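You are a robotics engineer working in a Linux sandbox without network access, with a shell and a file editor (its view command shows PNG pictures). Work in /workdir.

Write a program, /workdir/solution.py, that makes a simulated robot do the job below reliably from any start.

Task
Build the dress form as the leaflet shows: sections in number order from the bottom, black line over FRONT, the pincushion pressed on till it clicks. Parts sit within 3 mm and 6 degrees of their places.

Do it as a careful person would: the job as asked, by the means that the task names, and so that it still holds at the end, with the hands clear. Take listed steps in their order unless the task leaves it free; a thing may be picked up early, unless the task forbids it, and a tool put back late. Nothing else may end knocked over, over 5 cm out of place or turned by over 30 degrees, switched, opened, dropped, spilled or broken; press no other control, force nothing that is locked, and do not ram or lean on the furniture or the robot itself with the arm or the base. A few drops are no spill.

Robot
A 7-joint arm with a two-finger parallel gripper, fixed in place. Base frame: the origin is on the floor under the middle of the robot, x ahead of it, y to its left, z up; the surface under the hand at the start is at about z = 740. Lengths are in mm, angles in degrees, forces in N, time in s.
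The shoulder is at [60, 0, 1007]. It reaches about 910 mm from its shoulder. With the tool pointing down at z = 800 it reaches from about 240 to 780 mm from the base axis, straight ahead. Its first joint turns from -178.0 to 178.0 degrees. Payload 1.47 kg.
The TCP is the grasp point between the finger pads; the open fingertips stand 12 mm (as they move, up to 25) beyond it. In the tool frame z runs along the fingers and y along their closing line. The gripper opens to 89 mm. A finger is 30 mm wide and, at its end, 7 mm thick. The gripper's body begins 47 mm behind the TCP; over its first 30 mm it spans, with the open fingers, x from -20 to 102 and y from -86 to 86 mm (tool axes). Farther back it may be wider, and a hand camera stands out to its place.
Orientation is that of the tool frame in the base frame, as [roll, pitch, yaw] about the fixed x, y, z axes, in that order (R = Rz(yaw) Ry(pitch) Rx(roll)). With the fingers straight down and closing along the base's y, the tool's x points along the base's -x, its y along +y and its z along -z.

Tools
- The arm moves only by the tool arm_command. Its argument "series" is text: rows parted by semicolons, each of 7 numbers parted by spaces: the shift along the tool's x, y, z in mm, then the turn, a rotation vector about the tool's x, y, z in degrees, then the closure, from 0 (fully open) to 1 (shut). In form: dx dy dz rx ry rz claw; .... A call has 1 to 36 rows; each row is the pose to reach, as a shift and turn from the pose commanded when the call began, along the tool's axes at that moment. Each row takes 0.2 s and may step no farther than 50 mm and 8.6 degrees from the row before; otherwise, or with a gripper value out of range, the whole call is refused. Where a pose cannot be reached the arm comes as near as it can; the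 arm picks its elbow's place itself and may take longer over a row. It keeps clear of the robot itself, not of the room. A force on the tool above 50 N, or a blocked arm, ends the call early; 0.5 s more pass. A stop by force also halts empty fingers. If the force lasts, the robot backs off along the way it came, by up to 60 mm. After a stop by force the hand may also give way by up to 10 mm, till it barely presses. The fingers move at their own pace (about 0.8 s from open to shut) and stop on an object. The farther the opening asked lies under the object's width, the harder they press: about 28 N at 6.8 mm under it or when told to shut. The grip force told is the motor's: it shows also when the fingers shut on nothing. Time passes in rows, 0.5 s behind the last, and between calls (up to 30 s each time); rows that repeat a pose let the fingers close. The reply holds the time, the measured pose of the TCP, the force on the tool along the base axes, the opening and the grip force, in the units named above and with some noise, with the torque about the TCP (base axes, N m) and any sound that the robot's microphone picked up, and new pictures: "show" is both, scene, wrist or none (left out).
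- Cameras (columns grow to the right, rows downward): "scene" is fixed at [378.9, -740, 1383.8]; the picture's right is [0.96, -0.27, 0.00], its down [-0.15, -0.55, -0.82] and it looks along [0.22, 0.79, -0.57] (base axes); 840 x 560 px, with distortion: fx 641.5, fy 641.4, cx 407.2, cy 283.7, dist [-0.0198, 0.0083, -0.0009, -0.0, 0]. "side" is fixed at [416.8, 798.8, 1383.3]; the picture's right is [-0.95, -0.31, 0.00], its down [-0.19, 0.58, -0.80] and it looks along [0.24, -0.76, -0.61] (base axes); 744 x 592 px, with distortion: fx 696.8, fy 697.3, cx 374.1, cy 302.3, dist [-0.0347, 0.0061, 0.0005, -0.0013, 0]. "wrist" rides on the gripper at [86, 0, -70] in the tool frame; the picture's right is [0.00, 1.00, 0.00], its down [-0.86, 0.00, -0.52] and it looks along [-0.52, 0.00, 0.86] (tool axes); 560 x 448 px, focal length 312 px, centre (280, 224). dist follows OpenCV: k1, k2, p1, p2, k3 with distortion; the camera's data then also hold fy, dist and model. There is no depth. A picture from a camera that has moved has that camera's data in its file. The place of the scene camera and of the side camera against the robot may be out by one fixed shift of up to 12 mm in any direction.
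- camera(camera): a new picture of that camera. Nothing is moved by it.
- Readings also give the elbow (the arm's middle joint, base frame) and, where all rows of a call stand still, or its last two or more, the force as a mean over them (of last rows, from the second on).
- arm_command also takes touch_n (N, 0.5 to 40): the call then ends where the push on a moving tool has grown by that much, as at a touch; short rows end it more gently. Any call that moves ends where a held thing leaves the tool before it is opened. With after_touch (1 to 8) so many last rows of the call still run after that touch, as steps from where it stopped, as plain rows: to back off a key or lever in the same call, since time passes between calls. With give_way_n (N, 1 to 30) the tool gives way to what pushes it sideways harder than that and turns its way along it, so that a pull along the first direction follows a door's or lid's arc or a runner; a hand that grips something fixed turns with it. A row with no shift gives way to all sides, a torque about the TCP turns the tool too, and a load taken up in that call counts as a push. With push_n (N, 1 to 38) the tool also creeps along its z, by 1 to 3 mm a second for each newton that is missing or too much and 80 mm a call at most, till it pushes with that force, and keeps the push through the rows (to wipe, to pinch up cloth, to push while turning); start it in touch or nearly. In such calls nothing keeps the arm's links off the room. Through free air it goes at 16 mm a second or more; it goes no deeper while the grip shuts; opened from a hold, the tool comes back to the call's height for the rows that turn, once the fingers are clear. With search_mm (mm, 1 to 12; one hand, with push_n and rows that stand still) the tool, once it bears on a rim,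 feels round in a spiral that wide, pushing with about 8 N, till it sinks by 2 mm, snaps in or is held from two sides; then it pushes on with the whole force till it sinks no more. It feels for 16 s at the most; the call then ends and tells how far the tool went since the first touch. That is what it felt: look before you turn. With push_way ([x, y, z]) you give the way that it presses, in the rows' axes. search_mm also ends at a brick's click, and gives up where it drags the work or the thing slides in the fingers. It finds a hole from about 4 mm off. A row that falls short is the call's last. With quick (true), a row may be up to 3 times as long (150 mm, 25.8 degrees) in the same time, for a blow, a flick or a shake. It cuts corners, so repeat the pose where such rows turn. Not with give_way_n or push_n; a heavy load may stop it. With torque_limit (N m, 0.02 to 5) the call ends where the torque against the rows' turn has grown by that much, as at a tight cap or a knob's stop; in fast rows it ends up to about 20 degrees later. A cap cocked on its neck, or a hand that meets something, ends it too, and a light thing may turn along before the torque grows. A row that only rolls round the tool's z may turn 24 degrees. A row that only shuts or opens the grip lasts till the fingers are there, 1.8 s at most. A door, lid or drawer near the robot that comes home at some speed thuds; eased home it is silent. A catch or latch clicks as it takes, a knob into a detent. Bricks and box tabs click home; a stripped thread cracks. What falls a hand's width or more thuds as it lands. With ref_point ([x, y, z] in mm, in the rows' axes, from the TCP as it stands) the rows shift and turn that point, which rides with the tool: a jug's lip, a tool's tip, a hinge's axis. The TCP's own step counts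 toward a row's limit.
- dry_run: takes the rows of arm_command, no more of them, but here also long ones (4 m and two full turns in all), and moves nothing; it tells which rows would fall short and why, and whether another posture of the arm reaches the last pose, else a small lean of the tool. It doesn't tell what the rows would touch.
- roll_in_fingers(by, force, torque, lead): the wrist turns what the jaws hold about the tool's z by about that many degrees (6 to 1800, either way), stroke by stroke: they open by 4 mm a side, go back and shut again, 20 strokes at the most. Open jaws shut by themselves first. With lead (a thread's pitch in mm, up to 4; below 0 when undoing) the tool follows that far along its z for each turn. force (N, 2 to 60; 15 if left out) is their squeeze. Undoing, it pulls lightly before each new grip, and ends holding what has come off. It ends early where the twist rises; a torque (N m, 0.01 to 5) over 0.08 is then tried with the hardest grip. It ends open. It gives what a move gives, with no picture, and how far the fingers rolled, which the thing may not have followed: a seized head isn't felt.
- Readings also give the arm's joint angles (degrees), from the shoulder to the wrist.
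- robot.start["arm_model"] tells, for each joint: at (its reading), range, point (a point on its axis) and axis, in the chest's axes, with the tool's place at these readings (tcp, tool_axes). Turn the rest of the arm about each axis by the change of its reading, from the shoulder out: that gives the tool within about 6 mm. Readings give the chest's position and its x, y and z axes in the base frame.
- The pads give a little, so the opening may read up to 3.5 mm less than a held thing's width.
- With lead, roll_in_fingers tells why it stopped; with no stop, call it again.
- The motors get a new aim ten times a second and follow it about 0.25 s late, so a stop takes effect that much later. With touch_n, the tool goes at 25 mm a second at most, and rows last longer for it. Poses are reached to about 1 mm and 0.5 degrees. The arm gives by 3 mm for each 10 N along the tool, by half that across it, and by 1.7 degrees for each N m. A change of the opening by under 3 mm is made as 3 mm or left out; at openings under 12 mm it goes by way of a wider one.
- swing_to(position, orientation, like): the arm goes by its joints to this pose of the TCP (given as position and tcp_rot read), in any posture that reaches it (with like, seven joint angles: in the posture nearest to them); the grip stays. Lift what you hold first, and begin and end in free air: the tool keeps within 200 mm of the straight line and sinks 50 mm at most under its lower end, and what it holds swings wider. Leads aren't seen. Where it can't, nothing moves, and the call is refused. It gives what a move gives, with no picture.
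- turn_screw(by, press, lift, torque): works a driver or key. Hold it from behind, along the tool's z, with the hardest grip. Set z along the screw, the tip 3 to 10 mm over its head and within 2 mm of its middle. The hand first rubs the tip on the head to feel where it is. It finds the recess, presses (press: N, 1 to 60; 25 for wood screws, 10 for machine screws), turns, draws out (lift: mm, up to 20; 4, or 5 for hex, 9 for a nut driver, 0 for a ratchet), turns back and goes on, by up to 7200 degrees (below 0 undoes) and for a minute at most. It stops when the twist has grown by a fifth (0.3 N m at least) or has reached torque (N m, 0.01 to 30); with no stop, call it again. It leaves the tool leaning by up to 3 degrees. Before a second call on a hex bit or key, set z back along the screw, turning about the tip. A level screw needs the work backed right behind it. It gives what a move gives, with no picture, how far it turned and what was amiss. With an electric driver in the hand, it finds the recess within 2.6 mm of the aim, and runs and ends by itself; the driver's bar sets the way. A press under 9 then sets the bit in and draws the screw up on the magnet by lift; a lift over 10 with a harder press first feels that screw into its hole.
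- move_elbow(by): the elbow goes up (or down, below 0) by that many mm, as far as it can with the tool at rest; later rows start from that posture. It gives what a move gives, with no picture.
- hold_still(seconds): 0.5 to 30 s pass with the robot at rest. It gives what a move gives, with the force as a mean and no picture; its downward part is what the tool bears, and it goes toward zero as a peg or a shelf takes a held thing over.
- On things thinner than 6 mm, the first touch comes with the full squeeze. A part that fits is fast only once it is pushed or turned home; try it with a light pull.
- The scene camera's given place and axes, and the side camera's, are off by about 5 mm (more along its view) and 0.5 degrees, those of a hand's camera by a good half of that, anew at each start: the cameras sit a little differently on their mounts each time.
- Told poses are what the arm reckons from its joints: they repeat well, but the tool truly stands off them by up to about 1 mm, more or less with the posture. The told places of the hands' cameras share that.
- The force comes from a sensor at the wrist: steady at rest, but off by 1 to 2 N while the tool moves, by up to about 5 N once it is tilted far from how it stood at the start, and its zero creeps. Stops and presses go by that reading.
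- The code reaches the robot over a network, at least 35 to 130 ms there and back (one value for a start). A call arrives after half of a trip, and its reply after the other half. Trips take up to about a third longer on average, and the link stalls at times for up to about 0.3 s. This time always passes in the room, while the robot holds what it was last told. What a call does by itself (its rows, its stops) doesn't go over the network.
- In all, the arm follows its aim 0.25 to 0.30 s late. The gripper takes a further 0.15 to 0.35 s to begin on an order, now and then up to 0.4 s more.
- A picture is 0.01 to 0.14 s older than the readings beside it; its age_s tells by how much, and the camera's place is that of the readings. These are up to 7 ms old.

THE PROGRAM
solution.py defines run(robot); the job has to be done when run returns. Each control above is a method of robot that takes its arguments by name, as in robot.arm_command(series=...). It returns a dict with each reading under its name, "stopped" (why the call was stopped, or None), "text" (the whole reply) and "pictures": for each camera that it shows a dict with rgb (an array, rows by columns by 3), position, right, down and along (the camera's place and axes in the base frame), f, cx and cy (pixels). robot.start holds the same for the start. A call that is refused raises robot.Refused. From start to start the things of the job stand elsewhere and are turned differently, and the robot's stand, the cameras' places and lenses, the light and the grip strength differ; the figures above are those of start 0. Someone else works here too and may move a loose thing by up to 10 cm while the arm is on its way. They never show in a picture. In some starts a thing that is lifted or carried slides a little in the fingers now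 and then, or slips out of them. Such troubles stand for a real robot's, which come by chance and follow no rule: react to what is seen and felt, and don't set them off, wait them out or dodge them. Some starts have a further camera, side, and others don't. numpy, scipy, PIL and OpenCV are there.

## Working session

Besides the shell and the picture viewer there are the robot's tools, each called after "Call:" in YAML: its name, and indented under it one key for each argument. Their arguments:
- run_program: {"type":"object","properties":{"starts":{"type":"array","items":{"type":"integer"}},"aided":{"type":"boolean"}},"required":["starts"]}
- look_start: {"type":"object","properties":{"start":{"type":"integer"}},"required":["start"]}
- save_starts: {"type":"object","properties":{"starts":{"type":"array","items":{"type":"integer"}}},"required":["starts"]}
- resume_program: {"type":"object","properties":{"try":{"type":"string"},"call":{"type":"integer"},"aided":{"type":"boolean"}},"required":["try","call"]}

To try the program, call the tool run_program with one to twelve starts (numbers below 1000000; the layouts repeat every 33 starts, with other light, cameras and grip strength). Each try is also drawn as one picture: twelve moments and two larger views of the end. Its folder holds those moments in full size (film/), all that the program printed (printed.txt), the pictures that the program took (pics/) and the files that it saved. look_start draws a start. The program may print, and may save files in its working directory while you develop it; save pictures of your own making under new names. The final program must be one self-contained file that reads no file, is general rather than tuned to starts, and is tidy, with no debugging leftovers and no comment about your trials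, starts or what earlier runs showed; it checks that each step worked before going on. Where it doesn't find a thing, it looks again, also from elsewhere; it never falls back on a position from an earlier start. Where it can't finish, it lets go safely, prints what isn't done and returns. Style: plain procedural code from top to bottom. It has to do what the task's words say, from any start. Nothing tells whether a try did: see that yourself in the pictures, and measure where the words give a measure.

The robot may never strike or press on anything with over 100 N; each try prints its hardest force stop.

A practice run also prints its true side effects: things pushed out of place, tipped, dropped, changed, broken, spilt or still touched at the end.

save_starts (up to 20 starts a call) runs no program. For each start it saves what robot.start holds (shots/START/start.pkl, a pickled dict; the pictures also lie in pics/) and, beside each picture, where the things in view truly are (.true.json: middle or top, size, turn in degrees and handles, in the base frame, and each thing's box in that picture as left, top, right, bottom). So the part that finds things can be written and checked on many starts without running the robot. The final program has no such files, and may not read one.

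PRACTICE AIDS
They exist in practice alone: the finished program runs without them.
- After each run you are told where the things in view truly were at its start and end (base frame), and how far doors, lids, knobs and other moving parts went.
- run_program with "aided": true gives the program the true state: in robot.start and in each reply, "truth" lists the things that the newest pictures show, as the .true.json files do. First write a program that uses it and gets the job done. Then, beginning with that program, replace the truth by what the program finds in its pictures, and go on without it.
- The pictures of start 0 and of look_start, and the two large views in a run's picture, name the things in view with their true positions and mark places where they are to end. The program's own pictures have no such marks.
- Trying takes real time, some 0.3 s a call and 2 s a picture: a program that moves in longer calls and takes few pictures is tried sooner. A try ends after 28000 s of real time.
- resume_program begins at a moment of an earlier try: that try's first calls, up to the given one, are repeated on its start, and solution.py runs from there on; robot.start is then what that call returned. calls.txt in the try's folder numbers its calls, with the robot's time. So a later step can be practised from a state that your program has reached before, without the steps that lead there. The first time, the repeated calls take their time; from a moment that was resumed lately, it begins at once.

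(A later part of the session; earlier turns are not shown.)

View /workdir/runs/002_start1/pics/000_scene.png

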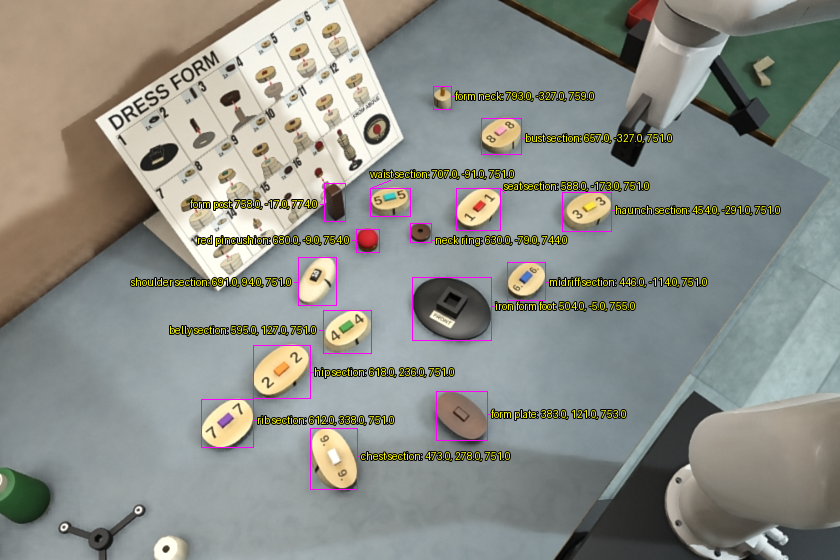

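```bash
cd /workdir; cat > tab.py <<'E'
import json,pickle,glob,numpy as np,sys
from collections import defaultdict
D=defaultdict(list)
for s in sorted(int(p.split('/')[1]) for p in glob.glob('shots/*')):
    st=pickle.load(open(f'shots/{s}/start.pkl','rb'))
    T={}
    for f in glob.glob(f'shots/{s}/pics/*.true.json'):
        for t in json.load(open(f))['things']: T[t['name']]=t
    print(s,st['position'],st['tcp_rot'],st['joint angles'],st['chest position'],list(st['pictures']),np.round(st['pictures']['scene']['position']),st['pictures']['wrist']['f'],st['pictures']['wrist']['rgb'].shape,len(T))
    for n,t in T.items(): D[n].append((s,t['centre'],t['size'],t['yaw'],t['tilt'],t['foot_top_z']))
for n in D:
    print(n)
    for r in D[n]: print('   ',*r)
E
python3 tab.py
```

```text
0 [299.4, 291.7, 1014.4] [180.0, -0.1, -179.9] [49.8, -19.3, 0.6, 128.6, 0.3, 70.8, -129.7] [0.2, 0.0, 1007.0] ['scene', 'wrist', 'side'] [ 379. -740. 1384.] 312.2 (448, 560, 3) 16
1 [386.2, -200.7, 1052.0] [179.9, 0.1, -180.0] [-37.7, -18.8, 5.1, 121.9, 1.9, 76.8, 146.7] [0.1, -0.2, 1007.1] ['scene', 'wrist', 'side'] [ 212.  414. 1658.] 312.2 (448, 560, 3) 16
2 [460.2, -54.1, 1001.7] [180.0, 0.0, -179.9] [-95.6, -51.5, 64.1, 122.0, 44.8, 87.7, 134.0] [-0.2, -0.0, 1006.9] ['scene', 'wrist', 'side'] [ 170.  680. 1926.] 312.2 (448, 560, 3) 16
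3 [381.4, -86.9, 1087.4] [180.0, -0.1, -179.9] [-90.3, -51.4, 45.4, 120.7, 34.2, 98.8, 127.8] [0.2, 0.0, 1007.0] ['scene', 'wrist', 'side'] [ 302.  709. 1418.] 312.2 (448, 560, 3) 16
4 [489.7, -4.5, 986.7] [-180.0, 0.0, -179.9] [89.0, -44.0, -70.6, 119.7, -41.6, 80.9, -147.1] [-0.1, 0.1, 1006.9] ['scene', 'wrist', 'side'] [ 275.  456. 1569.] 312.2 (448, 560, 3) 16
5 [458.3, 66.5, 1028.6] [-180.0, 0.0, -180.0] [92.0, -43.2, -61.4, 119.2, -37.1, 86.0, -138.1] [-0.0, -0.2, 1006.9] ['scene', 'wrist', 'side'] [-109. -845. 1569.] 312.2 (448, 560, 3) 16
6 [456.4, -277.0, 1025.2] [180.0, 0.0, 180.0] [-34.0, 1.0, -1.0, 106.1, 0.0, 72.9, 145.0] [0.1, -0.0, 1007.1] ['scene', 'wrist', 'side'] [ 399.  539. 1568.] 312.2 (448, 560, 3) 16
7 [502.2, 21.3, 996.8] [-180.0, 0.0, -179.9] [92.1, -36.5, -73.0, 116.5, -35.5, 78.2, -148.9] [0.0, 0.1, 1007.0] ['scene', 'wrist', 'side'] [ 128.  820. 1740.] 312.2 (448, 560, 3) 16
8 [456.8, 36.3, 1079.1] [180.0, 0.0, 179.9] [84.4, -38.6, -56.6, 112.6, -31.3, 90.9, -145.9] [0.0, -0.1, 1007.1] ['scene', 'wrist', 'side'] [ 112.  523. 1536.] 312.2 (448, 560, 3) 16
9 [377.6, -103.7, 1076.4] [-180.0, 0.0, 180.0] [-92.0, -51.1, 45.9, 122.7, 34.2, 96.7, 125.5] [-0.0, -0.1, 1007.0] ['scene', 'wrist', 'side'] [ 329.  502. 1428.] 312.2 (448, 560, 3) 16
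10 [447.3, -119.8, 1062.0] [180.0, 0.0, -179.9] [-101.5, -42.6, 59.8, 113.7, 35.8, 91.0, 130.7] [0.0, -0.0, 1007.0] ['scene', 'wrist', 'side'] [ 113.  568. 1336.] 312.2 (448, 560, 3) 16
11 [391.5, -14.9, 1077.8] [180.0, 0.1, -179.8] [73.4, -53.4, -45.9, 122.6, -35.7, 98.4, -144.5] [-0.0, -0.2, 1006.8] ['scene', 'wrist', 'side'] [ 217.  562. 1418.] 312.2 (448, 560, 3) 16
12 [460.9, -45.0, 1021.8] [-180.0, 0.0, -179.9] [-94.3, -50.4, 62.4, 119.4, 43.0, 89.9, 136.1] [0.0, -0.0, 1007.1] ['scene', 'wrist', 'side'] [ 124. -652. 1383.] 312.2 (448, 560, 3) 16
13 [386.2, 369.4, 1051.8] [-180.0, 0.0, 180.0] [47.4, 2.5, 1.2, 100.1, -0.1, 77.3, -131.4] [0.0, -0.1, 1007.2] ['scene', 'wrist', 'side'] [ 220. -917. 1637.] 312.2 (448, 560, 3) 16
14 [443.3, -225.8, 1079.9] [179.9, -0.1, -180.0] [-32.7, -6.5, 2.0, 105.6, 0.2, 81.1, 149.3] [0.2, 0.0, 1007.1] ['scene', 'wrist', 'side'] [ 234.  678. 1823.] 312.2 (448, 560, 3) 16
15 [296.5, -209.2, 1004.0] [-180.0, 0.0, 180.0] [-46.2, -31.8, 3.9, 139.9, 2.1, 72.0, 136.4] [-0.1, -0.0, 1006.9] ['scene', 'wrist', 'side'] [ 323.  539. 1541.] 312.2 (448, 560, 3) 16
16 [468.6, -255.8, 980.6] [-180.0, 0.0, -179.9] [-19.1, 2.0, -13.1, 112.4, 0.5, 65.7, 147.5] [0.0, -0.1, 1006.9] ['scene', 'wrist', 'side'] [ -14.  462. 1323.] 312.2 (448, 560, 3) 16
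17 [462.7, 14.6, 991.0] [-180.0, 0.0, -179.9] [87.5, 63.4, -116.3, 122.2, 53.6, 95.6, 137.1] [-0.0, -0.1, 1006.9] ['scene', 'wrist', 'side'] [ 142. -754. 1434.] 312.2 (448, 560, 3) 16
18 [447.3, -291.3, 1007.4] [180.0, 0.0, -179.9] [-35.0, 1.6, -2.0, 108.4, 0.1, 70.0, 142.9] [0.1, 0.0, 1007.1] ['scene', 'wrist', 'side'] [  79.  708. 1381.] 312.2 (448, 560, 3) 16
19 [417.0, -333.9, 1080.1] [180.0, 0.0, -180.0] [-74.0, 2.3, 31.7, 96.0, -1.3, 82.0, 137.8] [-0.0, -0.0, 1007.0] ['scene', 'wrist', 'side'] [ 226.  637. 1411.] 312.2 (448, 560, 3) 16
iron form foot
    0 [491.0, 11.0, 755.0] [124.0, 99.0, 30.0] -41.0 0 [740.0, 770.0]
    1 [504.0, -5.0, 755.0] [124.0, 99.0, 30.0] -171.0 0 [740.0, 770.0]
    2 [422.0, 58.0, 755.0] [124.0, 99.0, 30.0] -2.0 0 [740.0, 770.0]
    3 [589.0, 99.0, 755.0] [124.0, 99.0, 30.0] -95.0 0 [740.0, 770.0]
    4 [531.0, -28.0, 755.0] [124.0, 99.0, 30.0] -79.0 0 [740.0, 770.0]
    5 [473.0, -76.0, 755.0] [124.0, 99.0, 30.0] -31.0 0 [740.0, 770.0]
    6 [523.0, 16.0, 755.0] [124.0, 99.0, 30.0] -23.0 0 [740.0, 770.0]
    7 [540.0, 80.0, 755.0] [124.0, 99.0, 30.0] -90.0 0 [740.0, 770.0]
    8 [520.0, 34.0, 755.0] [124.0, 99.0, 30.0] -9.0 0 [740.0, 770.0]
    9 [553.0, -129.0, 755.0] [124.0, 99.0, 30.0] 87.0 0 [740.0, 770.0]
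    10 [433.0, -147.0, 755.0] [124.0, 99.0, 30.0] 173.0 0 [740.0, 770.0]
    11 [537.0, -85.0, 755.0] [124.0, 99.0, 30.0] -6.0 0 [740.0, 770.0]
    12 [518.0, -35.0, 755.0] [124.0, 99.0, 30.0] 22.0 0 [740.0, 770.0]
    13 [497.0, -21.0, 755.0] [124.0, 99.0, 30.0] 108.0 0 [740.0, 770.0]
    14 [579.0, 11.0, 755.0] [124.0, 99.0, 30.0] 176.0 0 [740.0, 770.0]
    15 [609.0, -3.0, 755.0] [124.0, 99.0, 30.0] -179.0 0 [740.0, 770.0]
    16 [540.0, -20.0, 755.0] [124.0, 99.0, 30.0] -90.0 0 [740.0, 770.0]
    17 [441.0, -146.0, 755.0] [124.0, 99.0, 30.0] -165.0 0 [740.0, 770.0]
    18 [403.0, 39.0, 755.0] [124.0, 99.0, 30.0] -102.0 0 [740.0, 770.0]
    19 [591.0, -36.0, 755.0] [124.0, 99.0, 30.0] 163.0 0 [740.0, 770.0]
form post
    0 [824.0, -211.0, 774.0] [20.0, 20.0, 68.0] 6.0 0 [740.0, 808.0]
    1 [758.0, -17.0, 774.0] [20.0, 20.0, 68.0] 82.0 0 [740.0, 808.0]
    2 [713.0, -265.0, 774.0] [20.0, 20.0, 68.0] -168.0 0 [740.0, 808.0]
    3 [758.0, -196.0, 774.0] [20.0, 20.0, 68.0] -104.0 0 [740.0, 808.0]
    4 [435.0, -33.0, 774.0] [20.0, 20.0, 68.0] 25.0 0 [740.0, 808.0]
    5 [710.0, 6.0, 774.0] [20.0, 20.0, 68.0] 10.0 0 [740.0, 808.0]
    6 [345.0, -7.0, 774.0] [20.0, 20.0, 68.0] 67.0 0 [740.0, 808.0]
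    7 [861.0, -169.0, 774.0] [20.0, 20.0, 68.0] 3.0 0 [740.0, 808.0]
    8 [751.0, -110.0, 774.0] [20.0, 20.0, 68.0] 44.0 0 [740.0, 808.0]
    9 [457.0, -144.0, 774.0] [20.0, 20.0, 68.0] 103.0 0 [740.0, 808.0]
    10 [620.0, -79.0, 774.0] [20.0, 20.0, 68.0] 21.0 0 [740.0, 808.0]
    11 [637.0, -110.0, 774.0] [20.0, 20.0, 68.0] 38.0 0 [740.0, 808.0]
    12 [726.0, -333.0, 774.0] [20.0, 20.0, 68.0] 0.0 0 [740.0, 808.0]
    13 [630.0, 21.0, 774.0] [20.0, 20.0, 68.0] -103.0 0 [740.0, 808.0]
    14 [597.0, -87.0, 774.0] [20.0, 20.0, 68.0] 97.0 0 [740.0, 808.0]
    15 [698.0, -105.0, 774.0] [20.0, 20.0, 68.0] -176.0 0 [740.0, 808.0]
    16 [530.0, 122.0, 774.0] [20.0, 20.0, 68.0] 9.0 0 [740.0, 808.0]
    17 [737.0, -87.0, 774.0] [20.0, 20.0, 68.0] 157.0 0 [740.0, 808.0]
    18 [723.0, 12.0, 774.0] [20.0, 20.0, 68.0] -86.0 0 [740.0, 808.0]
    19 [758.0, -138.0, 774.0] [20.0, 20.0, 68.0] -73.0 0 [740.0, 808.0]
form plate
    0 [477.0, 201.0, 753.0] [78.0, 50.0, 26.0] 103.0 0 [740.0, 766.0]
    1 [383.0, 121.0, 753.0] [78.0, 50.0, 26.0] 179.0 0 [740.0, 766.0]
    2 [358.0, 274.0, 753.0] [78.0, 50.0, 26.0] 152.0 0 [740.0, 766.0]
    3 [428.0, 116.0, 753.0] [78.0, 50.0, 26.0] -11.0 0 [740.0, 766.0]
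    4 [531.0, 126.0, 753.0] [78.0, 50.0, 26.0] 74.0 0 [740.0, 766.0]
    5 [382.0, 98.0, 753.0] [78.0, 50.0, 26.0] 23.0 0 [740.0, 766.0]
    6 [444.0, 204.0, 753.0] [78.0, 50.0, 26.0] -168.0 0 [740.0, 766.0]
    7 [358.0, 141.0, 753.0] [78.0, 50.0, 26.0] -43.0 0 [740.0, 766.0]
    8 [481.0, 164.0, 753.0] [78.0, 50.0, 26.0] 119.0 0 [740.0, 766.0]
    9 [424.0, -24.0, 753.0] [78.0, 50.0, 26.0] 115.0 0 [740.0, 766.0]
    10 [386.0, 128.0, 753.0] [78.0, 50.0, 26.0] 173.0 0 [740.0, 766.0]
    11 [410.0, 105.0, 753.0] [78.0, 50.0, 26.0] -1.0 0 [740.0, 766.0]
    12 [535.0, 145.0, 753.0] [78.0, 50.0, 26.0] -6.0 0 [740.0, 766.0]
    13 [430.0, 222.0, 753.0] [78.0, 50.0, 26.0] 87.0 0 [740.0, 766.0]
    14 [376.0, -64.0, 753.0] [78.0, 50.0, 26.0] -159.0 0 [740.0, 766.0]
    15 [427.0, 176.0, 753.0] [78.0, 50.0, 26.0] 153.0 0 [740.0, 766.0]
    16 [361.0, 131.0, 753.0] [78.0, 50.0, 26.0] 19.0 0 [740.0, 766.0]
    17 [481.0, 35.0, 753.0] [78.0, 50.0, 26.0] 15.0 0 [740.0, 766.0]
    18 [478.0, 258.0, 753.0] [78.0, 50.0, 26.0] -163.0 0 [740.0, 766.0]
    19 [405.0, -2.0, 753.0] [78.0, 50.0, 26.0] -87.0 0 [740.0, 766.0]
seat section
    0 [651.0, -100.0, 751.0] [84.0, 54.0, 23.0] -87.0 0 [740.0, 763.0]
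    1 [588.0, -173.0, 751.0] [84.0, 54.0, 23.0] -90.0 0 [740.0, 763.0]
    2 [612.0, -80.0, 751.0] [84.0, 54.0, 23.0] -93.0 0 [740.0, 763.0]
    3 [669.0, -107.0, 751.0] [84.0, 54.0, 23.0] -95.0 0 [740.0, 763.0]
    4 [612.0, -163.0, 751.0] [84.0, 54.0, 23.0] -54.0 0 [740.0, 763.0]
    5 [607.0, -219.0, 751.0] [84.0, 54.0, 23.0] -75.0 0 [740.0, 763.0]
    6 [602.0, -132.0, 751.0] [84.0, 54.0, 23.0] -90.0 0 [740.0, 763.0]
    7 [616.0, -94.0, 751.0] [84.0, 54.0, 23.0] -88.0 0 [740.0, 763.0]
    8 [651.0, -123.0, 751.0] [84.0, 54.0, 23.0] -81.0 0 [740.0, 763.0]
    9 [595.0, -282.0, 751.0] [84.0, 54.0, 23.0] -85.0 0 [740.0, 763.0]
    10 [618.0, -205.0, 751.0] [84.0, 54.0, 23.0] -82.0 0 [740.0, 763.0]
    11 [609.0, -223.0, 751.0] [84.0, 54.0, 23.0] -85.0 0 [740.0, 763.0]
    12 [651.0, -140.0, 751.0] [84.0, 54.0, 23.0] 73.0 0 [740.0, 763.0]
    13 [601.0, -196.0, 751.0] [84.0, 54.0, 23.0] -82.0 0 [740.0, 763.0]
    14 [604.0, -179.0, 751.0] [84.0, 54.0, 23.0] -98.0 0 [740.0, 763.0]
    15 [605.0, -132.0, 751.0] [84.0, 54.0, 23.0] -77.0 0 [740.0, 763.0]
    16 [614.0, -147.0, 751.0] [84.0, 54.0, 23.0] -85.0 0 [740.0, 763.0]
    17 [613.0, -276.0, 751.0] [84.0, 54.0, 23.0] -101.0 0 [740.0, 763.0]
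    18 [634.0, 4.0, 751.0] [84.0, 54.0, 23.0] -81.0 0 [740.0, 763.0]
    19 [619.0, -172.0, 751.0] [84.0, 54.0, 23.0] -70.0 0 [740.0, 763.0]
hip section
    0 [672.0, 334.0, 751.0] [86.0, 57.0, 23.0] -116.0 0 [740.0, 763.0]
    1 [618.0, 236.0, 751.0] [86.0, 57.0, 23.0] -92.0 0 [740.0, 763.0]
    2 [629.0, 350.0, 751.0] [86.0, 57.0, 23.0] -81.0 0 [740.0, 763.0]
    3 [549.0, 235.0, 751.0] [86.0, 57.0, 23.0] -131.0 0 [740.0, 763.0]
    4 [622.0, 276.0, 751.0] [86.0, 57.0, 23.0] -113.0 0 [740.0, 763.0]
    5 [624.0, 258.0, 751.0] [86.0, 57.0, 23.0] -85.0 0 [740.0, 763.0]
    6 [622.0, 305.0, 751.0] [86.0, 57.0, 23.0] -103.0 0 [740.0, 763.0]
    7 [630.0, 349.0, 751.0] [86.0, 57.0, 23.0] -101.0 0 [740.0, 763.0]
    8 [671.0, 354.0, 751.0] [86.0, 57.0, 23.0] -93.0 0 [740.0, 763.0]
    9 [626.0, 180.0, 751.0] [86.0, 57.0, 23.0] -89.0 0 [740.0, 763.0]
    10 [638.0, 144.0, 751.0] [86.0, 57.0, 23.0] -88.0 0 [740.0, 763.0]
    11 [627.0, 205.0, 751.0] [86.0, 57.0, 23.0] -102.0 0 [740.0, 763.0]
    12 [687.0, 264.0, 751.0] [86.0, 57.0, 23.0] -96.0 0 [740.0, 763.0]
    13 [624.0, 331.0, 751.0] [86.0, 57.0, 23.0] 99.0 0 [740.0, 763.0]
    14 [621.0, 238.0, 751.0] [86.0, 57.0, 23.0] -96.0 0 [740.0, 763.0]
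    15 [624.0, 340.0, 751.0] [86.0, 57.0, 23.0] -103.0 0 [740.0, 763.0]
    16 [622.0, 262.0, 751.0] [86.0, 57.0, 23.0] -93.0 0 [740.0, 763.0]
    17 [611.0, 157.0, 751.0] [86.0, 57.0, 23.0] -87.0 0 [740.0, 763.0]
    18 [628.0, 369.0, 751.0] [86.0, 57.0, 23.0] -87.0 0 [740.0, 763.0]
    19 [624.0, 279.0, 751.0] [86.0, 57.0, 23.0] -92.0 0 [740.0, 763.0]
haunch section
    0 [548.0, -285.0, 751.0] [86.0, 57.0, 23.0] -73.0 0 [740.0, 763.0]
    1 [454.0, -291.0, 751.0] [86.0, 57.0, 23.0] -106.0 0 [740.0, 763.0]
    2 [457.0, -157.0, 751.0] [86.0, 57.0, 23.0] -96.0 0 [740.0, 763.0]
    3 [560.0, -217.0, 751.0] [86.0, 57.0, 23.0] -34.0 0 [740.0, 763.0]
    4 [404.0, -200.0, 751.0] [86.0, 57.0, 23.0] 102.0 0 [740.0, 763.0]
    5 [394.0, -289.0, 751.0] [86.0, 57.0, 23.0] 38.0 0 [740.0, 763.0]
    6 [442.0, -258.0, 751.0] [86.0, 57.0, 23.0] -87.0 0 [740.0, 763.0]
    7 [452.0, -226.0, 751.0] [86.0, 57.0, 23.0] -106.0 0 [740.0, 763.0]
    8 [495.0, -224.0, 751.0] [86.0, 57.0, 23.0] -67.0 0 [740.0, 763.0]
    9 [458.0, -380.0, 751.0] [86.0, 57.0, 23.0] -92.0 0 [740.0, 763.0]
    10 [486.0, -385.0, 751.0] [86.0, 57.0, 23.0] -80.0 0 [740.0, 763.0]
    11 [444.0, -322.0, 751.0] [86.0, 57.0, 23.0] -97.0 0 [740.0, 763.0]
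    12 [519.0, -266.0, 751.0] [86.0, 57.0, 23.0] -65.0 0 [740.0, 763.0]
    13 [501.0, -328.0, 751.0] [86.0, 57.0, 23.0] -73.0 0 [740.0, 763.0]
    14 [451.0, -288.0, 751.0] [86.0, 57.0, 23.0] 55.0 0 [740.0, 763.0]
    15 [405.0, -148.0, 751.0] [86.0, 57.0, 23.0] -71.0 0 [740.0, 763.0]
    16 [433.0, -317.0, 751.0] [86.0, 57.0, 23.0] -3.0 0 [740.0, 763.0]
    17 [478.0, -394.0, 751.0] [86.0, 57.0, 23.0] -52.0 0 [740.0, 763.0]
    18 [420.0, -184.0, 751.0] [86.0, 57.0, 23.0] -90.0 0 [740.0, 763.0]
    19 [421.0, -273.0, 751.0] [86.0, 57.0, 23.0] -89.0 0 [740.0, 763.0]
belly section
    0 [601.0, 197.0, 751.0] [78.0, 52.0, 23.0] -75.0 0 [740.0, 763.0]
    1 [595.0, 127.0, 751.0] [78.0, 52.0, 23.0] -99.0 0 [740.0, 763.0]
    2 [614.0, 102.0, 751.0] [78.0, 52.0, 23.0] 104.0 0 [740.0, 763.0]
    3 [641.0, 232.0, 751.0] [78.0, 52.0, 23.0] -89.0 0 [740.0, 763.0]
    4 [611.0, 130.0, 751.0] [78.0, 52.0, 23.0] -95.0 0 [740.0, 763.0]
    5 [577.0, 83.0, 751.0] [78.0, 52.0, 23.0] -48.0 0 [740.0, 763.0]
    6 [595.0, 164.0, 751.0] [78.0, 52.0, 23.0] -129.0 0 [740.0, 763.0]
    7 [580.0, 218.0, 751.0] [78.0, 52.0, 23.0] -81.0 0 [740.0, 763.0]
    8 [630.0, 223.0, 751.0] [78.0, 52.0, 23.0] 66.0 0 [740.0, 763.0]
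    9 [539.0, 12.0, 751.0] [78.0, 52.0, 23.0] -119.0 0 [740.0, 763.0]
    10 [548.0, 84.0, 751.0] [78.0, 52.0, 23.0] -93.0 0 [740.0, 763.0]
    11 [605.0, 40.0, 751.0] [78.0, 52.0, 23.0] -57.0 0 [740.0, 763.0]
    12 [664.0, 31.0, 751.0] [78.0, 52.0, 23.0] -114.0 0 [740.0, 763.0]
    13 [617.0, 141.0, 751.0] [78.0, 52.0, 23.0] -105.0 0 [740.0, 763.0]
    14 [528.0, 139.0, 751.0] [78.0, 52.0, 23.0] -101.0 0 [740.0, 763.0]
    15 [532.0, 120.0, 751.0] [78.0, 52.0, 23.0] -73.0 0 [740.0, 763.0]
    16 [608.0, 96.0, 751.0] [78.0, 52.0, 23.0] -90.0 0 [740.0, 763.0]
    17 [579.0, -14.0, 751.0] [78.0, 52.0, 23.0] 82.0 0 [740.0, 763.0]
    18 [545.0, 135.0, 751.0] [78.0, 52.0, 23.0] 132.0 0 [740.0, 763.0]
    19 [596.0, 111.0, 751.0] [78.0, 52.0, 23.0] -104.0 0 [740.0, 763.0]
waist section
    0 [736.0, -80.0, 751.0] [66.0, 45.0, 23.0] 127.0 0 [740.0, 763.0]
    1 [707.0, -91.0, 751.0] [66.0, 45.0, 23.0] -121.0 0 [740.0, 763.0]
    2 [722.0, -99.0, 751.0] [66.0, 45.0, 23.0] -70.0 0 [740.0, 763.0]
    3 [761.0, -33.0, 751.0] [66.0, 45.0, 23.0] -108.0 0 [740.0, 763.0]
    4 [628.0, -266.0, 751.0] [66.0, 45.0, 23.0] -92.0 0 [740.0, 763.0]
    5 [713.0, -210.0, 751.0] [66.0, 45.0, 23.0] -64.0 0 [740.0, 763.0]
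    6 [681.0, -139.0, 751.0] [66.0, 45.0, 23.0] -96.0 0 [740.0, 763.0]
    7 [645.0, 0.0, 751.0] [66.0, 45.0, 23.0] 4.0 0 [740.0, 763.0]
    8 [662.0, -19.0, 751.0] [66.0, 45.0, 23.0] -77.0 0 [740.0, 763.0]
    9 [701.0, -235.0, 751.0] [66.0, 45.0, 23.0] -90.0 0 [740.0, 763.0]
    10 [659.0, -314.0, 751.0] [66.0, 45.0, 23.0] -102.0 0 [740.0, 763.0]
    11 [720.0, -227.0, 751.0] [66.0, 45.0, 23.0] -65.0 0 [740.0, 763.0]
    12 [756.0, -208.0, 751.0] [66.0, 45.0, 23.0] -57.0 0 [740.0, 763.0]
    13 [727.0, -148.0, 751.0] [66.0, 45.0, 23.0] -15.0 0 [740.0, 763.0]
    14 [731.0, -188.0, 751.0] [66.0, 45.0, 23.0] -67.0 0 [740.0, 763.0]
    15 [696.0, -227.0, 751.0] [66.0, 45.0, 23.0] 70.0 0 [740.0, 763.0]
    16 [720.0, -149.0, 751.0] [66.0, 45.0, 23.0] -86.0 0 [740.0, 763.0]
    17 [700.0, -258.0, 751.0] [66.0, 45.0, 23.0] -97.0 0 [740.0, 763.0]
    18 [688.0, -136.0, 751.0] [66.0, 45.0, 23.0] 95.0 0 [740.0, 763.0]
    19 [636.0, -273.0, 751.0] [66.0, 45.0, 23.0] -89.0 0 [740.0, 763.0]
midriff section
    0 [570.0, -162.0, 751.0] [64.0, 46.0, 23.0] -122.0 0 [740.0, 763.0]
    1 [446.0, -114.0, 751.0] [64.0, 46.0, 23.0] -90.0 0 [740.0, 763.0]
    2 [590.0, 14.0, 751.0] [64.0, 46.0, 23.0] -8.0 0 [740.0, 763.0]
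    3 [557.0, -50.0, 751.0] [64.0, 46.0, 23.0] -127.0 0 [740.0, 763.0]
    4 [501.0, -217.0, 751.0] [64.0, 46.0, 23.0] -116.0 0 [740.0, 763.0]
    5 [498.0, -201.0, 751.0] [64.0, 46.0, 23.0] -96.0 0 [740.0, 763.0]
    6 [512.0, -97.0, 751.0] [64.0, 46.0, 23.0] 7.0 0 [740.0, 763.0]
    7 [398.0, -11.0, 751.0] [64.0, 46.0, 23.0] 58.0 0 [740.0, 763.0]
    8 [469.0, -82.0, 751.0] [64.0, 46.0, 23.0] -75.0 0 [740.0, 763.0]
    9 [482.0, -253.0, 751.0] [64.0, 46.0, 23.0] -104.0 0 [740.0, 763.0]
    10 [406.0, -264.0, 751.0] [64.0, 46.0, 23.0] -83.0 0 [740.0, 763.0]
    11 [403.0, -168.0, 751.0] [64.0, 46.0, 23.0] 128.0 0 [740.0, 763.0]
    12 [508.0, -161.0, 751.0] [64.0, 46.0, 23.0] -113.0 0 [740.0, 763.0]
    13 [507.0, -166.0, 751.0] [64.0, 46.0, 23.0] -118.0 0 [740.0, 763.0]
    14 [506.0, -103.0, 751.0] [64.0, 46.0, 23.0] 51.0 0 [740.0, 763.0]
    15 [488.0, -122.0, 751.0] [64.0, 46.0, 23.0] -95.0 0 [740.0, 763.0]
    16 [443.0, -138.0, 751.0] [64.0, 46.0, 23.0] -47.0 0 [740.0, 763.0]
    17 [467.0, -289.0, 751.0] [64.0, 46.0, 23.0] -78.0 0 [740.0, 763.0]
    18 [524.0, -94.0, 751.0] [64.0, 46.0, 23.0] -131.0 0 [740.0, 763.0]
    19 [401.0, -165.0, 751.0] [64.0, 46.0, 23.0] -93.0 0 [740.0, 763.0]
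rib section
    0 [779.0, 337.0, 751.0] [72.0, 56.0, 23.0] -74.0 0 [740.0, 763.0]
    1 [612.0, 338.0, 751.0] [72.0, 56.0, 23.0] -92.0 0 [740.0, 763.0]
    2 [713.0, 366.0, 751.0] [72.0, 56.0, 23.0] -98.0 0 [740.0, 763.0]
    3 [781.0, 375.0, 751.0] [72.0, 56.0, 23.0] -54.0 0 [740.0, 763.0]
    4 [826.0, 271.0, 751.0] [72.0, 56.0, 23.0] 137.0 0 [740.0, 763.0]
    5 [749.0, 231.0, 751.0] [72.0, 56.0, 23.0] -79.0 0 [740.0, 763.0]
    6 [804.0, 291.0, 751.0] [72.0, 56.0, 23.0] -99.0 0 [740.0, 763.0]
    7 [755.0, 379.0, 751.0] [72.0, 56.0, 23.0] -68.0 0 [740.0, 763.0]
    8 [769.0, 351.0, 751.0] [72.0, 56.0, 23.0] -68.0 0 [740.0, 763.0]
    9 [708.0, 183.0, 751.0] [72.0, 56.0, 23.0] -91.0 0 [740.0, 763.0]
    10 [720.0, 163.0, 751.0] [72.0, 56.0, 23.0] -88.0 0 [740.0, 763.0]
    11 [766.0, 229.0, 751.0] [72.0, 56.0, 23.0] -113.0 0 [740.0, 763.0]
    12 [810.0, 249.0, 751.0] [72.0, 56.0, 23.0] -86.0 0 [740.0, 763.0]
    13 [749.0, 285.0, 751.0] [72.0, 56.0, 23.0] -104.0 0 [740.0, 763.0]
    14 [817.0, 229.0, 751.0] [72.0, 56.0, 23.0] -93.0 0 [740.0, 763.0]
    15 [769.0, 297.0, 751.0] [72.0, 56.0, 23.0] -57.0 0 [740.0, 763.0]
    16 [728.0, 265.0, 751.0] [72.0, 56.0, 23.0] 32.0 0 [740.0, 763.0]
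    17 [769.0, 156.0, 751.0] [72.0, 56.0, 23.0] 80.0 0 [740.0, 763.0]
    18 [723.0, 379.0, 751.0] [72.0, 56.0, 23.0] -66.0 0 [740.0, 763.0]
    19 [704.0, 236.0, 751.0] [72.0, 56.0, 23.0] -81.0 0 [740.0, 763.0]
bust section
    0 [667.0, -242.0, 751.0] [76.0, 58.0, 23.0] -74.0 0 [740.0, 763.0]
    1 [657.0, -327.0, 751.0] [76.0, 58.0, 23.0] -95.0 0 [740.0, 763.0]
    2 [608.0, -192.0, 751.0] [76.0, 58.0, 23.0] -119.0 0 [740.0, 763.0]
    3 [673.0, -223.0, 751.0] [76.0, 58.0, 23.0] -72.0 0 [740.0, 763.0]
    4 [507.0, -319.0, 751.0] [76.0, 58.0, 23.0] -72.0 0 [740.0, 763.0]
    5 [534.0, -316.0, 751.0] [76.0, 58.0, 23.0] -8.0 0 [740.0, 763.0]
    6 [593.0, -258.0, 751.0] [76.0, 58.0, 23.0] -84.0 0 [740.0, 763.0]
    7 [573.0, -280.0, 751.0] [76.0, 58.0, 23.0] 39.0 0 [740.0, 763.0]
    8 [599.0, -242.0, 751.0] [76.0, 58.0, 23.0] -70.0 0 [740.0, 763.0]
    9 [557.0, -396.0, 751.0] [76.0, 58.0, 23.0] -119.0 0 [740.0, 763.0]
    10 [653.0, -416.0, 751.0] [76.0, 58.0, 23.0] 143.0 0 [740.0, 763.0]
    11 [565.0, -378.0, 751.0] [76.0, 58.0, 23.0] -121.0 0 [740.0, 763.0]
    12 [643.0, -322.0, 751.0] [76.0, 58.0, 23.0] -122.0 0 [740.0, 763.0]
    13 [606.0, -308.0, 751.0] [76.0, 58.0, 23.0] -75.0 0 [740.0, 763.0]
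    14 [630.0, -287.0, 751.0] [76.0, 58.0, 23.0] -105.0 0 [740.0, 763.0]
    15 [600.0, -275.0, 751.0] [76.0, 58.0, 23.0] -108.0 0 [740.0, 763.0]
    16 [715.0, -291.0, 751.0] [76.0, 58.0, 23.0] -76.0 0 [740.0, 763.0]
    17 [717.0, -373.0, 751.0] [76.0, 58.0, 23.0] 153.0 0 [740.0, 763.0]
    18 [609.0, -146.0, 751.0] [76.0, 58.0, 23.0] -93.0 0 [740.0, 763.0]
    19 [511.0, -323.0, 751.0] [76.0, 58.0, 23.0] -109.0 0 [740.0, 763.0]
chest section
    0 [484.0, 309.0, 751.0] [86.0, 55.0, 23.0] -109.0 0 [740.0, 763.0]
    1 [473.0, 278.0, 751.0] [86.0, 55.0, 23.0] 161.0 0 [740.0, 763.0]
    2 [491.0, 294.0, 751.0] [86.0, 55.0, 23.0] -60.0 0 [740.0, 763.0]
    3 [639.0, 360.0, 751.0] [86.0, 55.0, 23.0] -56.0 0 [740.0, 763.0]
    4 [391.0, 242.0, 751.0] [86.0, 55.0, 23.0] -50.0 0 [740.0, 763.0]
    5 [486.0, 83.0, 751.0] [86.0, 55.0, 23.0] -95.0 0 [740.0, 763.0]
    6 [492.0, 310.0, 751.0] [86.0, 55.0, 23.0] -63.0 0 [740.0, 763.0]
    7 [428.0, 289.0, 751.0] [86.0, 55.0, 23.0] -111.0 0 [740.0, 763.0]
    8 [459.0, 301.0, 751.0] [86.0, 55.0, 23.0] -86.0 0 [740.0, 763.0]
    9 [474.0, 164.0, 751.0] [86.0, 55.0, 23.0] -72.0 0 [740.0, 763.0]
    10 [536.0, 219.0, 751.0] [86.0, 55.0, 23.0] -12.0 0 [740.0, 763.0]
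    11 [462.0, 228.0, 751.0] [86.0, 55.0, 23.0] -105.0 0 [740.0, 763.0]
    12 [520.0, 268.0, 751.0] [86.0, 55.0, 23.0] -67.0 0 [740.0, 763.0]
    13 [524.0, 171.0, 751.0] [86.0, 55.0, 23.0] -73.0 0 [740.0, 763.0]
    14 [428.0, 245.0, 751.0] [86.0, 55.0, 23.0] 143.0 0 [740.0, 763.0]
    15 [517.0, 315.0, 751.0] [86.0, 55.0, 23.0] -89.0 0 [740.0, 763.0]
    16 [496.0, 213.0, 751.0] [86.0, 55.0, 23.0] 80.0 0 [740.0, 763.0]
    17 [456.0, 136.0, 751.0] [86.0, 55.0, 23.0] -88.0 0 [740.0, 763.0]
    18 [486.0, 378.0, 751.0] [86.0, 55.0, 23.0] 164.0 0 [740.0, 763.0]
    19 [499.0, 178.0, 751.0] [86.0, 55.0, 23.0] -57.0 0 [740.0, 763.0]
shoulder section
    0 [705.0, 199.0, 751.0] [86.0, 46.0, 23.0] -137.0 0 [740.0, 763.0]
    1 [691.0, 94.0, 751.0] [86.0, 46.0, 23.0] -71.0 0 [740.0, 763.0]
    2 [727.0, 147.0, 751.0] [86.0, 46.0, 23.0] 114.0 0 [740.0, 763.0]
    3 [724.0, 226.0, 751.0] [86.0, 46.0, 23.0] -76.0 0 [740.0, 763.0]
    4 [704.0, 149.0, 751.0] [86.0, 46.0, 23.0] -116.0 0 [740.0, 763.0]
    5 [668.0, 137.0, 751.0] [86.0, 46.0, 23.0] -89.0 0 [740.0, 763.0]
    6 [688.0, 187.0, 751.0] [86.0, 46.0, 23.0] -88.0 0 [740.0, 763.0]
    7 [709.0, 234.0, 751.0] [86.0, 46.0, 23.0] -111.0 0 [740.0, 763.0]
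    8 [731.0, 144.0, 751.0] [86.0, 46.0, 23.0] -128.0 0 [740.0, 763.0]
    9 [653.0, 27.0, 751.0] [86.0, 46.0, 23.0] -85.0 0 [740.0, 763.0]
    10 [693.0, -17.0, 751.0] [86.0, 46.0, 23.0] -93.0 0 [740.0, 763.0]
    11 [709.0, 96.0, 751.0] [86.0, 46.0, 23.0] -98.0 0 [740.0, 763.0]
    12 [712.0, 147.0, 751.0] [86.0, 46.0, 23.0] -122.0 0 [740.0, 763.0]
    13 [713.0, 123.0, 751.0] [86.0, 46.0, 23.0] -81.0 0 [740.0, 763.0]
    14 [731.0, 93.0, 751.0] [86.0, 46.0, 23.0] -82.0 0 [740.0, 763.0]
    15 [631.0, 191.0, 751.0] [86.0, 46.0, 23.0] -101.0 0 [740.0, 763.0]
    16 [724.0, 150.0, 751.0] [86.0, 46.0, 23.0] -86.0 0 [740.0, 763.0]
    17 [688.0, 103.0, 751.0] [86.0, 46.0, 23.0] -80.0 0 [740.0, 763.0]
    18 [699.0, 219.0, 751.0] [86.0, 46.0, 23.0] -92.0 0 [740.0, 763.0]
    19 [708.0, 107.0, 751.0] [86.0, 46.0, 23.0] -103.0 0 [740.0, 763.0]
form neck
    0 [836.0, -285.0, 759.0] [34.0, 29.0, 38.0] -46.0 0 [740.0, 778.0]
    1 [793.0, -327.0, 759.0] [34.0, 29.0, 38.0] -179.0 0 [740.0, 778.0]
    2 [612.0, -312.0, 759.0] [34.0, 29.0, 38.0] -79.0 0 [740.0, 778.0]
    3 [859.0, -200.0, 759.0] [34.0, 29.0, 38.0] -32.0 0 [740.0, 778.0]
    4 [671.0, -54.0, 759.0] [34.0, 29.0, 38.0] -70.0 0 [740.0, 778.0]
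    5 [744.0, -307.0, 759.0] [34.0, 29.0, 38.0] 120.0 0 [740.0, 778.0]
    6 [442.0, -145.0, 759.0] [34.0, 29.0, 38.0] 14.0 0 [740.0, 778.0]
    7 [716.0, -104.0, 759.0] [34.0, 29.0, 38.0] -172.0 0 [740.0, 778.0]
    8 [828.0, -246.0, 759.0] [34.0, 29.0, 38.0] -145.0 0 [740.0, 778.0]
    9 [654.0, -107.0, 759.0] [34.0, 29.0, 38.0] 147.0 0 [740.0, 778.0]
    10 [814.0, -354.0, 759.0] [34.0, 29.0, 38.0] -129.0 0 [740.0, 778.0]
    11 [742.0, -416.0, 759.0] [34.0, 29.0, 38.0] -52.0 0 [740.0, 778.0]
    12 [665.0, -406.0, 759.0] [34.0, 29.0, 38.0] -2.0 0 [740.0, 778.0]
    13 [620.0, -99.0, 759.0] [34.0, 29.0, 38.0] 6.0 0 [740.0, 778.0]
    14 [687.0, -29.0, 759.0] [34.0, 29.0, 38.0] -92.0 0 [740.0, 778.0]
    15 [724.0, -36.0, 759.0] [34.0, 29.0, 38.0] 140.0 0 [740.0, 778.0]
    16 [676.0, -395.0, 759.0] [34.0, 29.0, 38.0] 23.0 0 [740.0, 778.0]
    17 [614.0, -459.0, 759.0] [34.0, 29.0, 38.0] -60.0 0 [740.0, 778.0]
    18 [709.0, -204.0, 759.0] [34.0, 29.0, 38.0] -164.0 0 [740.0, 778.0]
    19 [477.0, -427.0, 759.0] [34.0, 29.0, 38.0] 85.0 0 [740.0, 778.0]
neck ring
    0 [680.0, 61.0, 744.0] [33.0, 33.0, 9.0] 144.0 0 [740.0, 749.0]
    1 [630.0, -79.0, 744.0] [33.0, 33.0, 9.0] 154.0 0 [740.0, 749.0]
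    2 [523.0, 164.0, 744.0] [33.0, 33.0, 9.0] -115.0 0 [740.0, 749.0]
    3 [711.0, 128.0, 744.0] [33.0, 33.0, 9.0] -171.0 0 [740.0, 749.0]
    4 [665.0, 31.0, 744.0] [33.0, 33.0, 9.0] 68.0 0 [740.0, 749.0]
    5 [626.0, -34.0, 744.0] [33.0, 33.0, 9.0] -111.0 0 [740.0, 749.0]
    6 [368.0, 53.0, 744.0] [33.0, 33.0, 9.0] -22.0 0 [740.0, 749.0]
    7 [678.0, 79.0, 744.0] [33.0, 33.0, 9.0] 7.0 0 [740.0, 749.0]
    8 [746.0, 236.0, 744.0] [33.0, 33.0, 9.0] 134.0 0 [740.0, 749.0]
    9 [703.0, -382.0, 744.0] [33.0, 33.0, 9.0] 143.0 0 [740.0, 749.0]
    10 [552.0, -23.0, 744.0] [33.0, 33.0, 9.0] 121.0 0 [740.0, 749.0]
    11 [698.0, -41.0, 744.0] [33.0, 33.0, 9.0] -14.0 0 [740.0, 749.0]
    12 [430.0, 72.0, 744.0] [33.0, 33.0, 9.0] 61.0 0 [740.0, 749.0]
    13 [611.0, -25.0, 744.0] [33.0, 33.0, 9.0] -93.0 0 [740.0, 749.0]
    14 [418.0, -181.0, 744.0] [33.0, 33.0, 9.0] -119.0 0 [740.0, 749.0]
    15 [429.0, 37.0, 744.0] [33.0, 33.0, 9.0] 151.0 0 [740.0, 749.0]
    16 [433.0, -13.0, 744.0] [33.0, 33.0, 9.0] -15.0 0 [740.0, 749.0]
    17 [623.0, -109.0, 744.0] [33.0, 33.0, 9.0] -72.0 0 [740.0, 749.0]
    18 [454.0, 176.0, 744.0] [33.0, 33.0, 9.0] 160.0 0 [740.0, 749.0]
    19 [768.0, 334.0, 744.0] [33.0, 33.0, 9.0] 87.0 0 [740.0, 749.0]
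red pincushion
    0 [777.0, 69.0, 754.0] [35.0, 35.0, 27.0] -37.0 0 [740.0, 767.0]
    1 [680.0, -9.0, 754.0] [35.0, 35.0, 27.0] -171.0 0 [740.0, 767.0]
    2 [694.0, 28.0, 754.0] [35.0, 35.0, 27.0] -109.0 0 [740.0, 767.0]
    3 [686.0, 16.0, 754.0] [35.0, 35.0, 27.0] -149.0 0 [740.0, 767.0]
    4 [726.0, 20.0, 754.0] [35.0, 35.0, 27.0] 88.0 0 [740.0, 767.0]
    5 [727.0, -61.0, 754.0] [35.0, 35.0, 27.0] 118.0 0 [740.0, 767.0]
    6 [658.0, 47.0, 754.0] [35.0, 35.0, 27.0] 60.0 0 [740.0, 767.0]
    7 [717.0, -2.0, 754.0] [35.0, 35.0, 27.0] -71.0 0 [740.0, 767.0]
    8 [750.0, -32.0, 754.0] [35.0, 35.0, 27.0] -2.0 0 [740.0, 767.0]
    9 [737.0, -120.0, 754.0] [35.0, 35.0, 27.0] -146.0 0 [740.0, 767.0]
    10 [690.0, -137.0, 754.0] [35.0, 35.0, 27.0] 81.0 0 [740.0, 767.0]
    11 [740.0, -147.0, 754.0] [35.0, 35.0, 27.0] 21.0 0 [740.0, 767.0]
    12 [757.0, -108.0, 754.0] [35.0, 35.0, 27.0] -113.0 0 [740.0, 767.0]
    13 [738.0, 17.0, 754.0] [35.0, 35.0, 27.0] 1.0 0 [740.0, 767.0]
    14 [734.0, -112.0, 754.0] [35.0, 35.0, 27.0] 95.0 0 [740.0, 767.0]
    15 [742.0, 117.0, 754.0] [35.0, 35.0, 27.0] 76.0 0 [740.0, 767.0]
    16 [632.0, -51.0, 754.0] [35.0, 35.0, 27.0] -168.0 0 [740.0, 767.0]
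    17 [722.0, -163.0, 754.0] [35.0, 35.0, 27.0] 125.0 0 [740.0, 767.0]
    18 [715.0, 90.0, 754.0] [35.0, 35.0, 27.0] -115.0 0 [740.0, 767.0]
    19 [726.0, -43.0, 754.0] [35.0, 35.0, 27.0] 56.0 0 [740.0, 767.0]
```

```bash
cd /workdir; cat > mont.py <<'E'
import sys,cv2,numpy as np
def mont(ims,cols,scale=1.0):
    ims=[cv2.resize(i,None,fx=scale,fy=scale,interpolation=cv2.INTER_AREA if scale<1 else cv2.INTER_CUBIC) for i in ims]
    h=max(i.shape[0] for i in ims);w=max(i.shape[1] for i in ims)
    rows=(len(ims)+cols-1)//cols
    M=np.zeros((h*rows,w*cols,3),np.uint8)
    for k,i in enumerate(ims):
        M[k//cols*h:k//cols*h+i.shape[0],k%cols*w:k%cols*w+i.shape[1]]=i
    return M
if __name__=='__main__':
    cv2.imwrite(sys.argv[1],mont([cv2.imread(f) for f in sys.argv[4:]],int(sys.argv[2]),float(sys.argv[3])))
E
mkdir -p v; python3 mont.py v/a.png 4 0.55 shots/{2,3,4,5,6,7,8,9,10,11,12,13}/pics/000_scene.png; ls shots/2/pics
```

```text
000_scene.json
000_scene.png
000_scene.true.json
000_side.json
000_side.png
000_side.true.json
000_wrist.json
000_wrist.png
000_wrist.true.json
```

View /workdir/v/a.png

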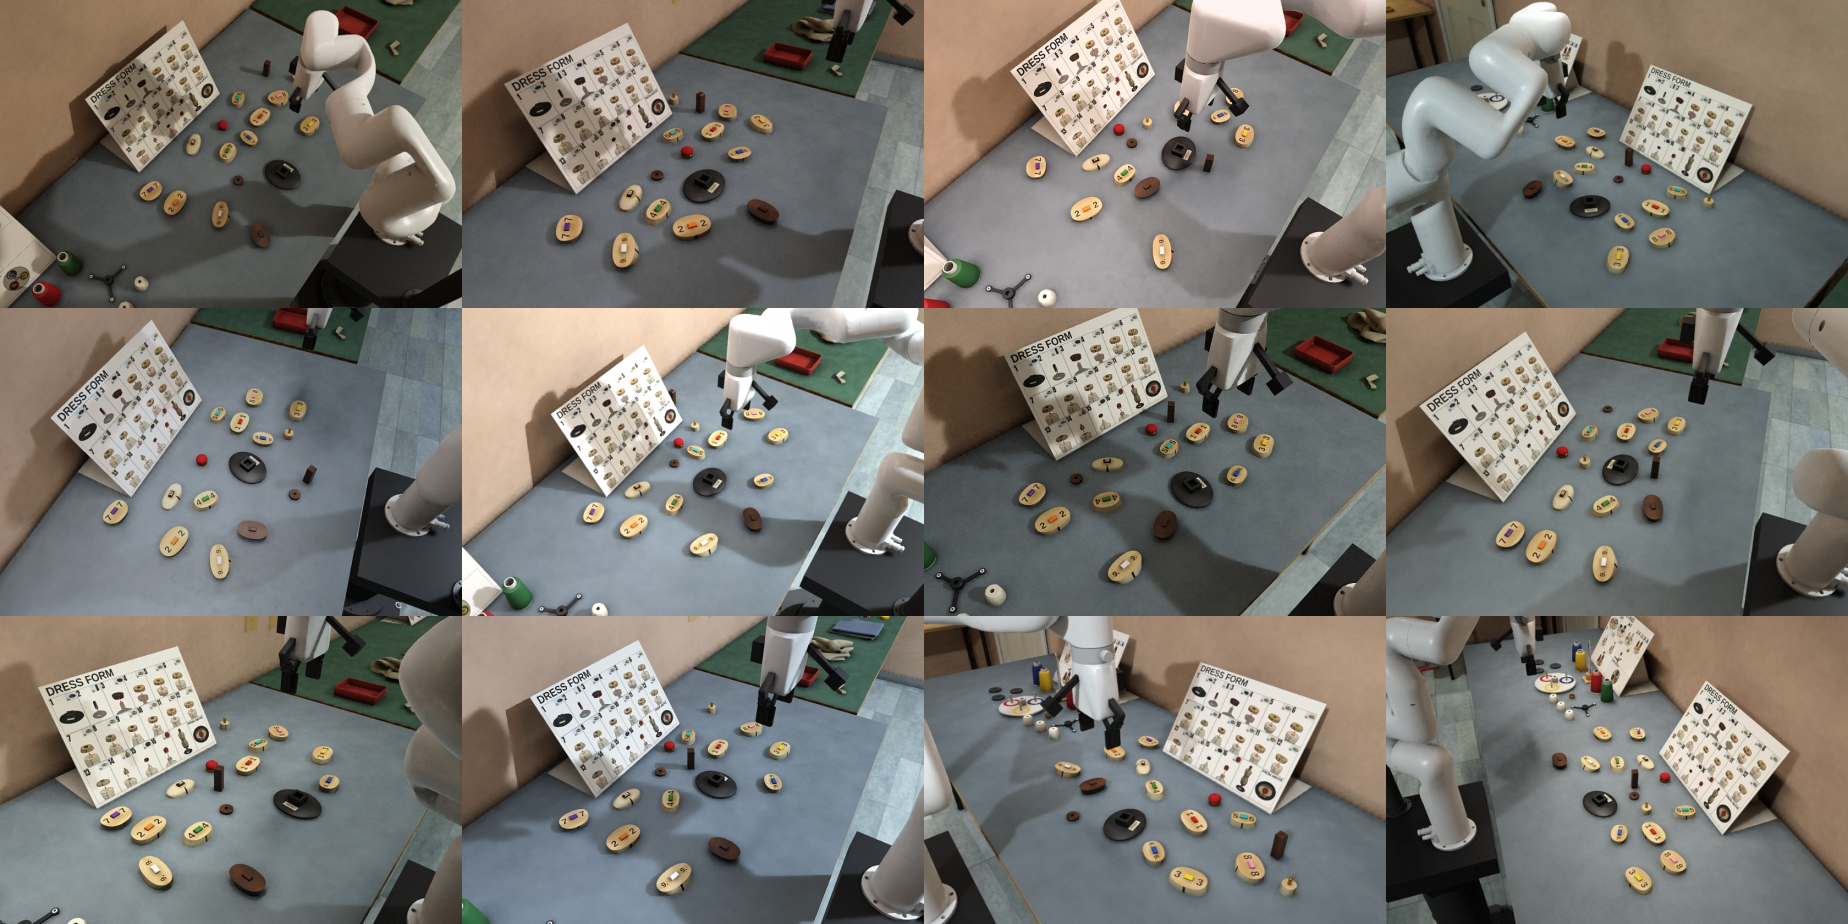

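```bash
cd /workdir; cat > base.py <<'E'
import numpy as np, pickle
from scipy.spatial.transform import Rotation as Rot
def pose(r):
    return np.array(r['position'],float), Rot.from_euler('xyz',r['tcp_rot'],degrees=True).as_matrix()
def down(yaw,lean=0):
    # yaw 0: camera behind, looking toward +x; lean>0 tips the fingers forward
    return (Rot.from_euler('z',yaw,degrees=True)*Rot.from_euler('y',-lean,degrees=True)).as_matrix()@np.diag([-1.,1,-1])
class Arm:
    def __init__(s,robot):
        s.robot=robot; s.r=robot.start; s.p,s.R=pose(s.r); s.claw=0.0
    def go(s,p,R=None,claw=None,step=40,turn=8,hold=0,**kw):
        p=np.array(p,float); R=s.R if R is None else R
        if claw is not None: s.claw=claw
        while True:
            d=s.R.T@(p-s.p); w=Rot.from_matrix(s.R.T@R).as_rotvec(degrees=True)
            n=max(1,int(np.ceil(max(np.linalg.norm(d)/step,np.linalg.norm(w)/turn))))
            m=min(n,36-hold)
            rows=[np.r_[d*k/n,w*k/n,s.claw] for k in list(range(1,m+1))+[m]*hold]
            s.r=s.robot.arm_command(series='; '.join(' '.join('%.3f'%v for v in r) for r in rows),**(kw if m==n else {}))
            s.p=s.p+s.R@rows[-1][:3]; s.R=s.R@Rot.from_rotvec(rows[-1][3:6],degrees=True).as_matrix()
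            if s.r['stopped']:
                print('STOP',s.r['text']); s.p,s.R=pose(s.r); return s.r
            if m==n: return s.r
E
cat > ex1.py <<'E'
def run(robot):
    a=Arm(robot)
    T={t['name']:t for t in robot.start['truth']}
    log=[]
    def shot(tag):
        r=robot.camera(camera='wrist'); log.append((tag,a.r['position'],a.r['tcp_rot'],r['pictures']['wrist'])); print(tag,a.r['position'],a.r['tcp_rot'],a.r['joint angles'],np.round(a.p,1))
        return r
    a.go([600,0,1020],down(0)); print(a.r['text']); r=shot('over'); print(r['text'],r.keys())
    a.go([720,0,1000],down(0,25)); shot('leaf')
    for z,x in ((950,830),(880,790)):
        for y in (120,30,-60):
            a.go([x,y,z],down(0,25)); shot('leaf')
    a.go([700,0,950],down(0))
    for n in ['iron form foot','form post','form plate','seat section','shoulder section','form neck','neck ring','red pincushion']:
        c=np.array(T[n]['centre'])
        yaw=np.degrees(np.arctan2(c[1],c[0]))
        top=T[n]['foot_top_z'][1]
        a.go([c[0],c[1],880],down(yaw),claw=0)
        a.go([c[0],c[1],top+25],down(yaw)); shot(n)
        a.go([c[0],c[1],880],down(yaw))
    pickle.dump(log,open('log.pkl','wb'))
E
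cat base.py ex1.py > solution.py
```

```text
(no output)
```

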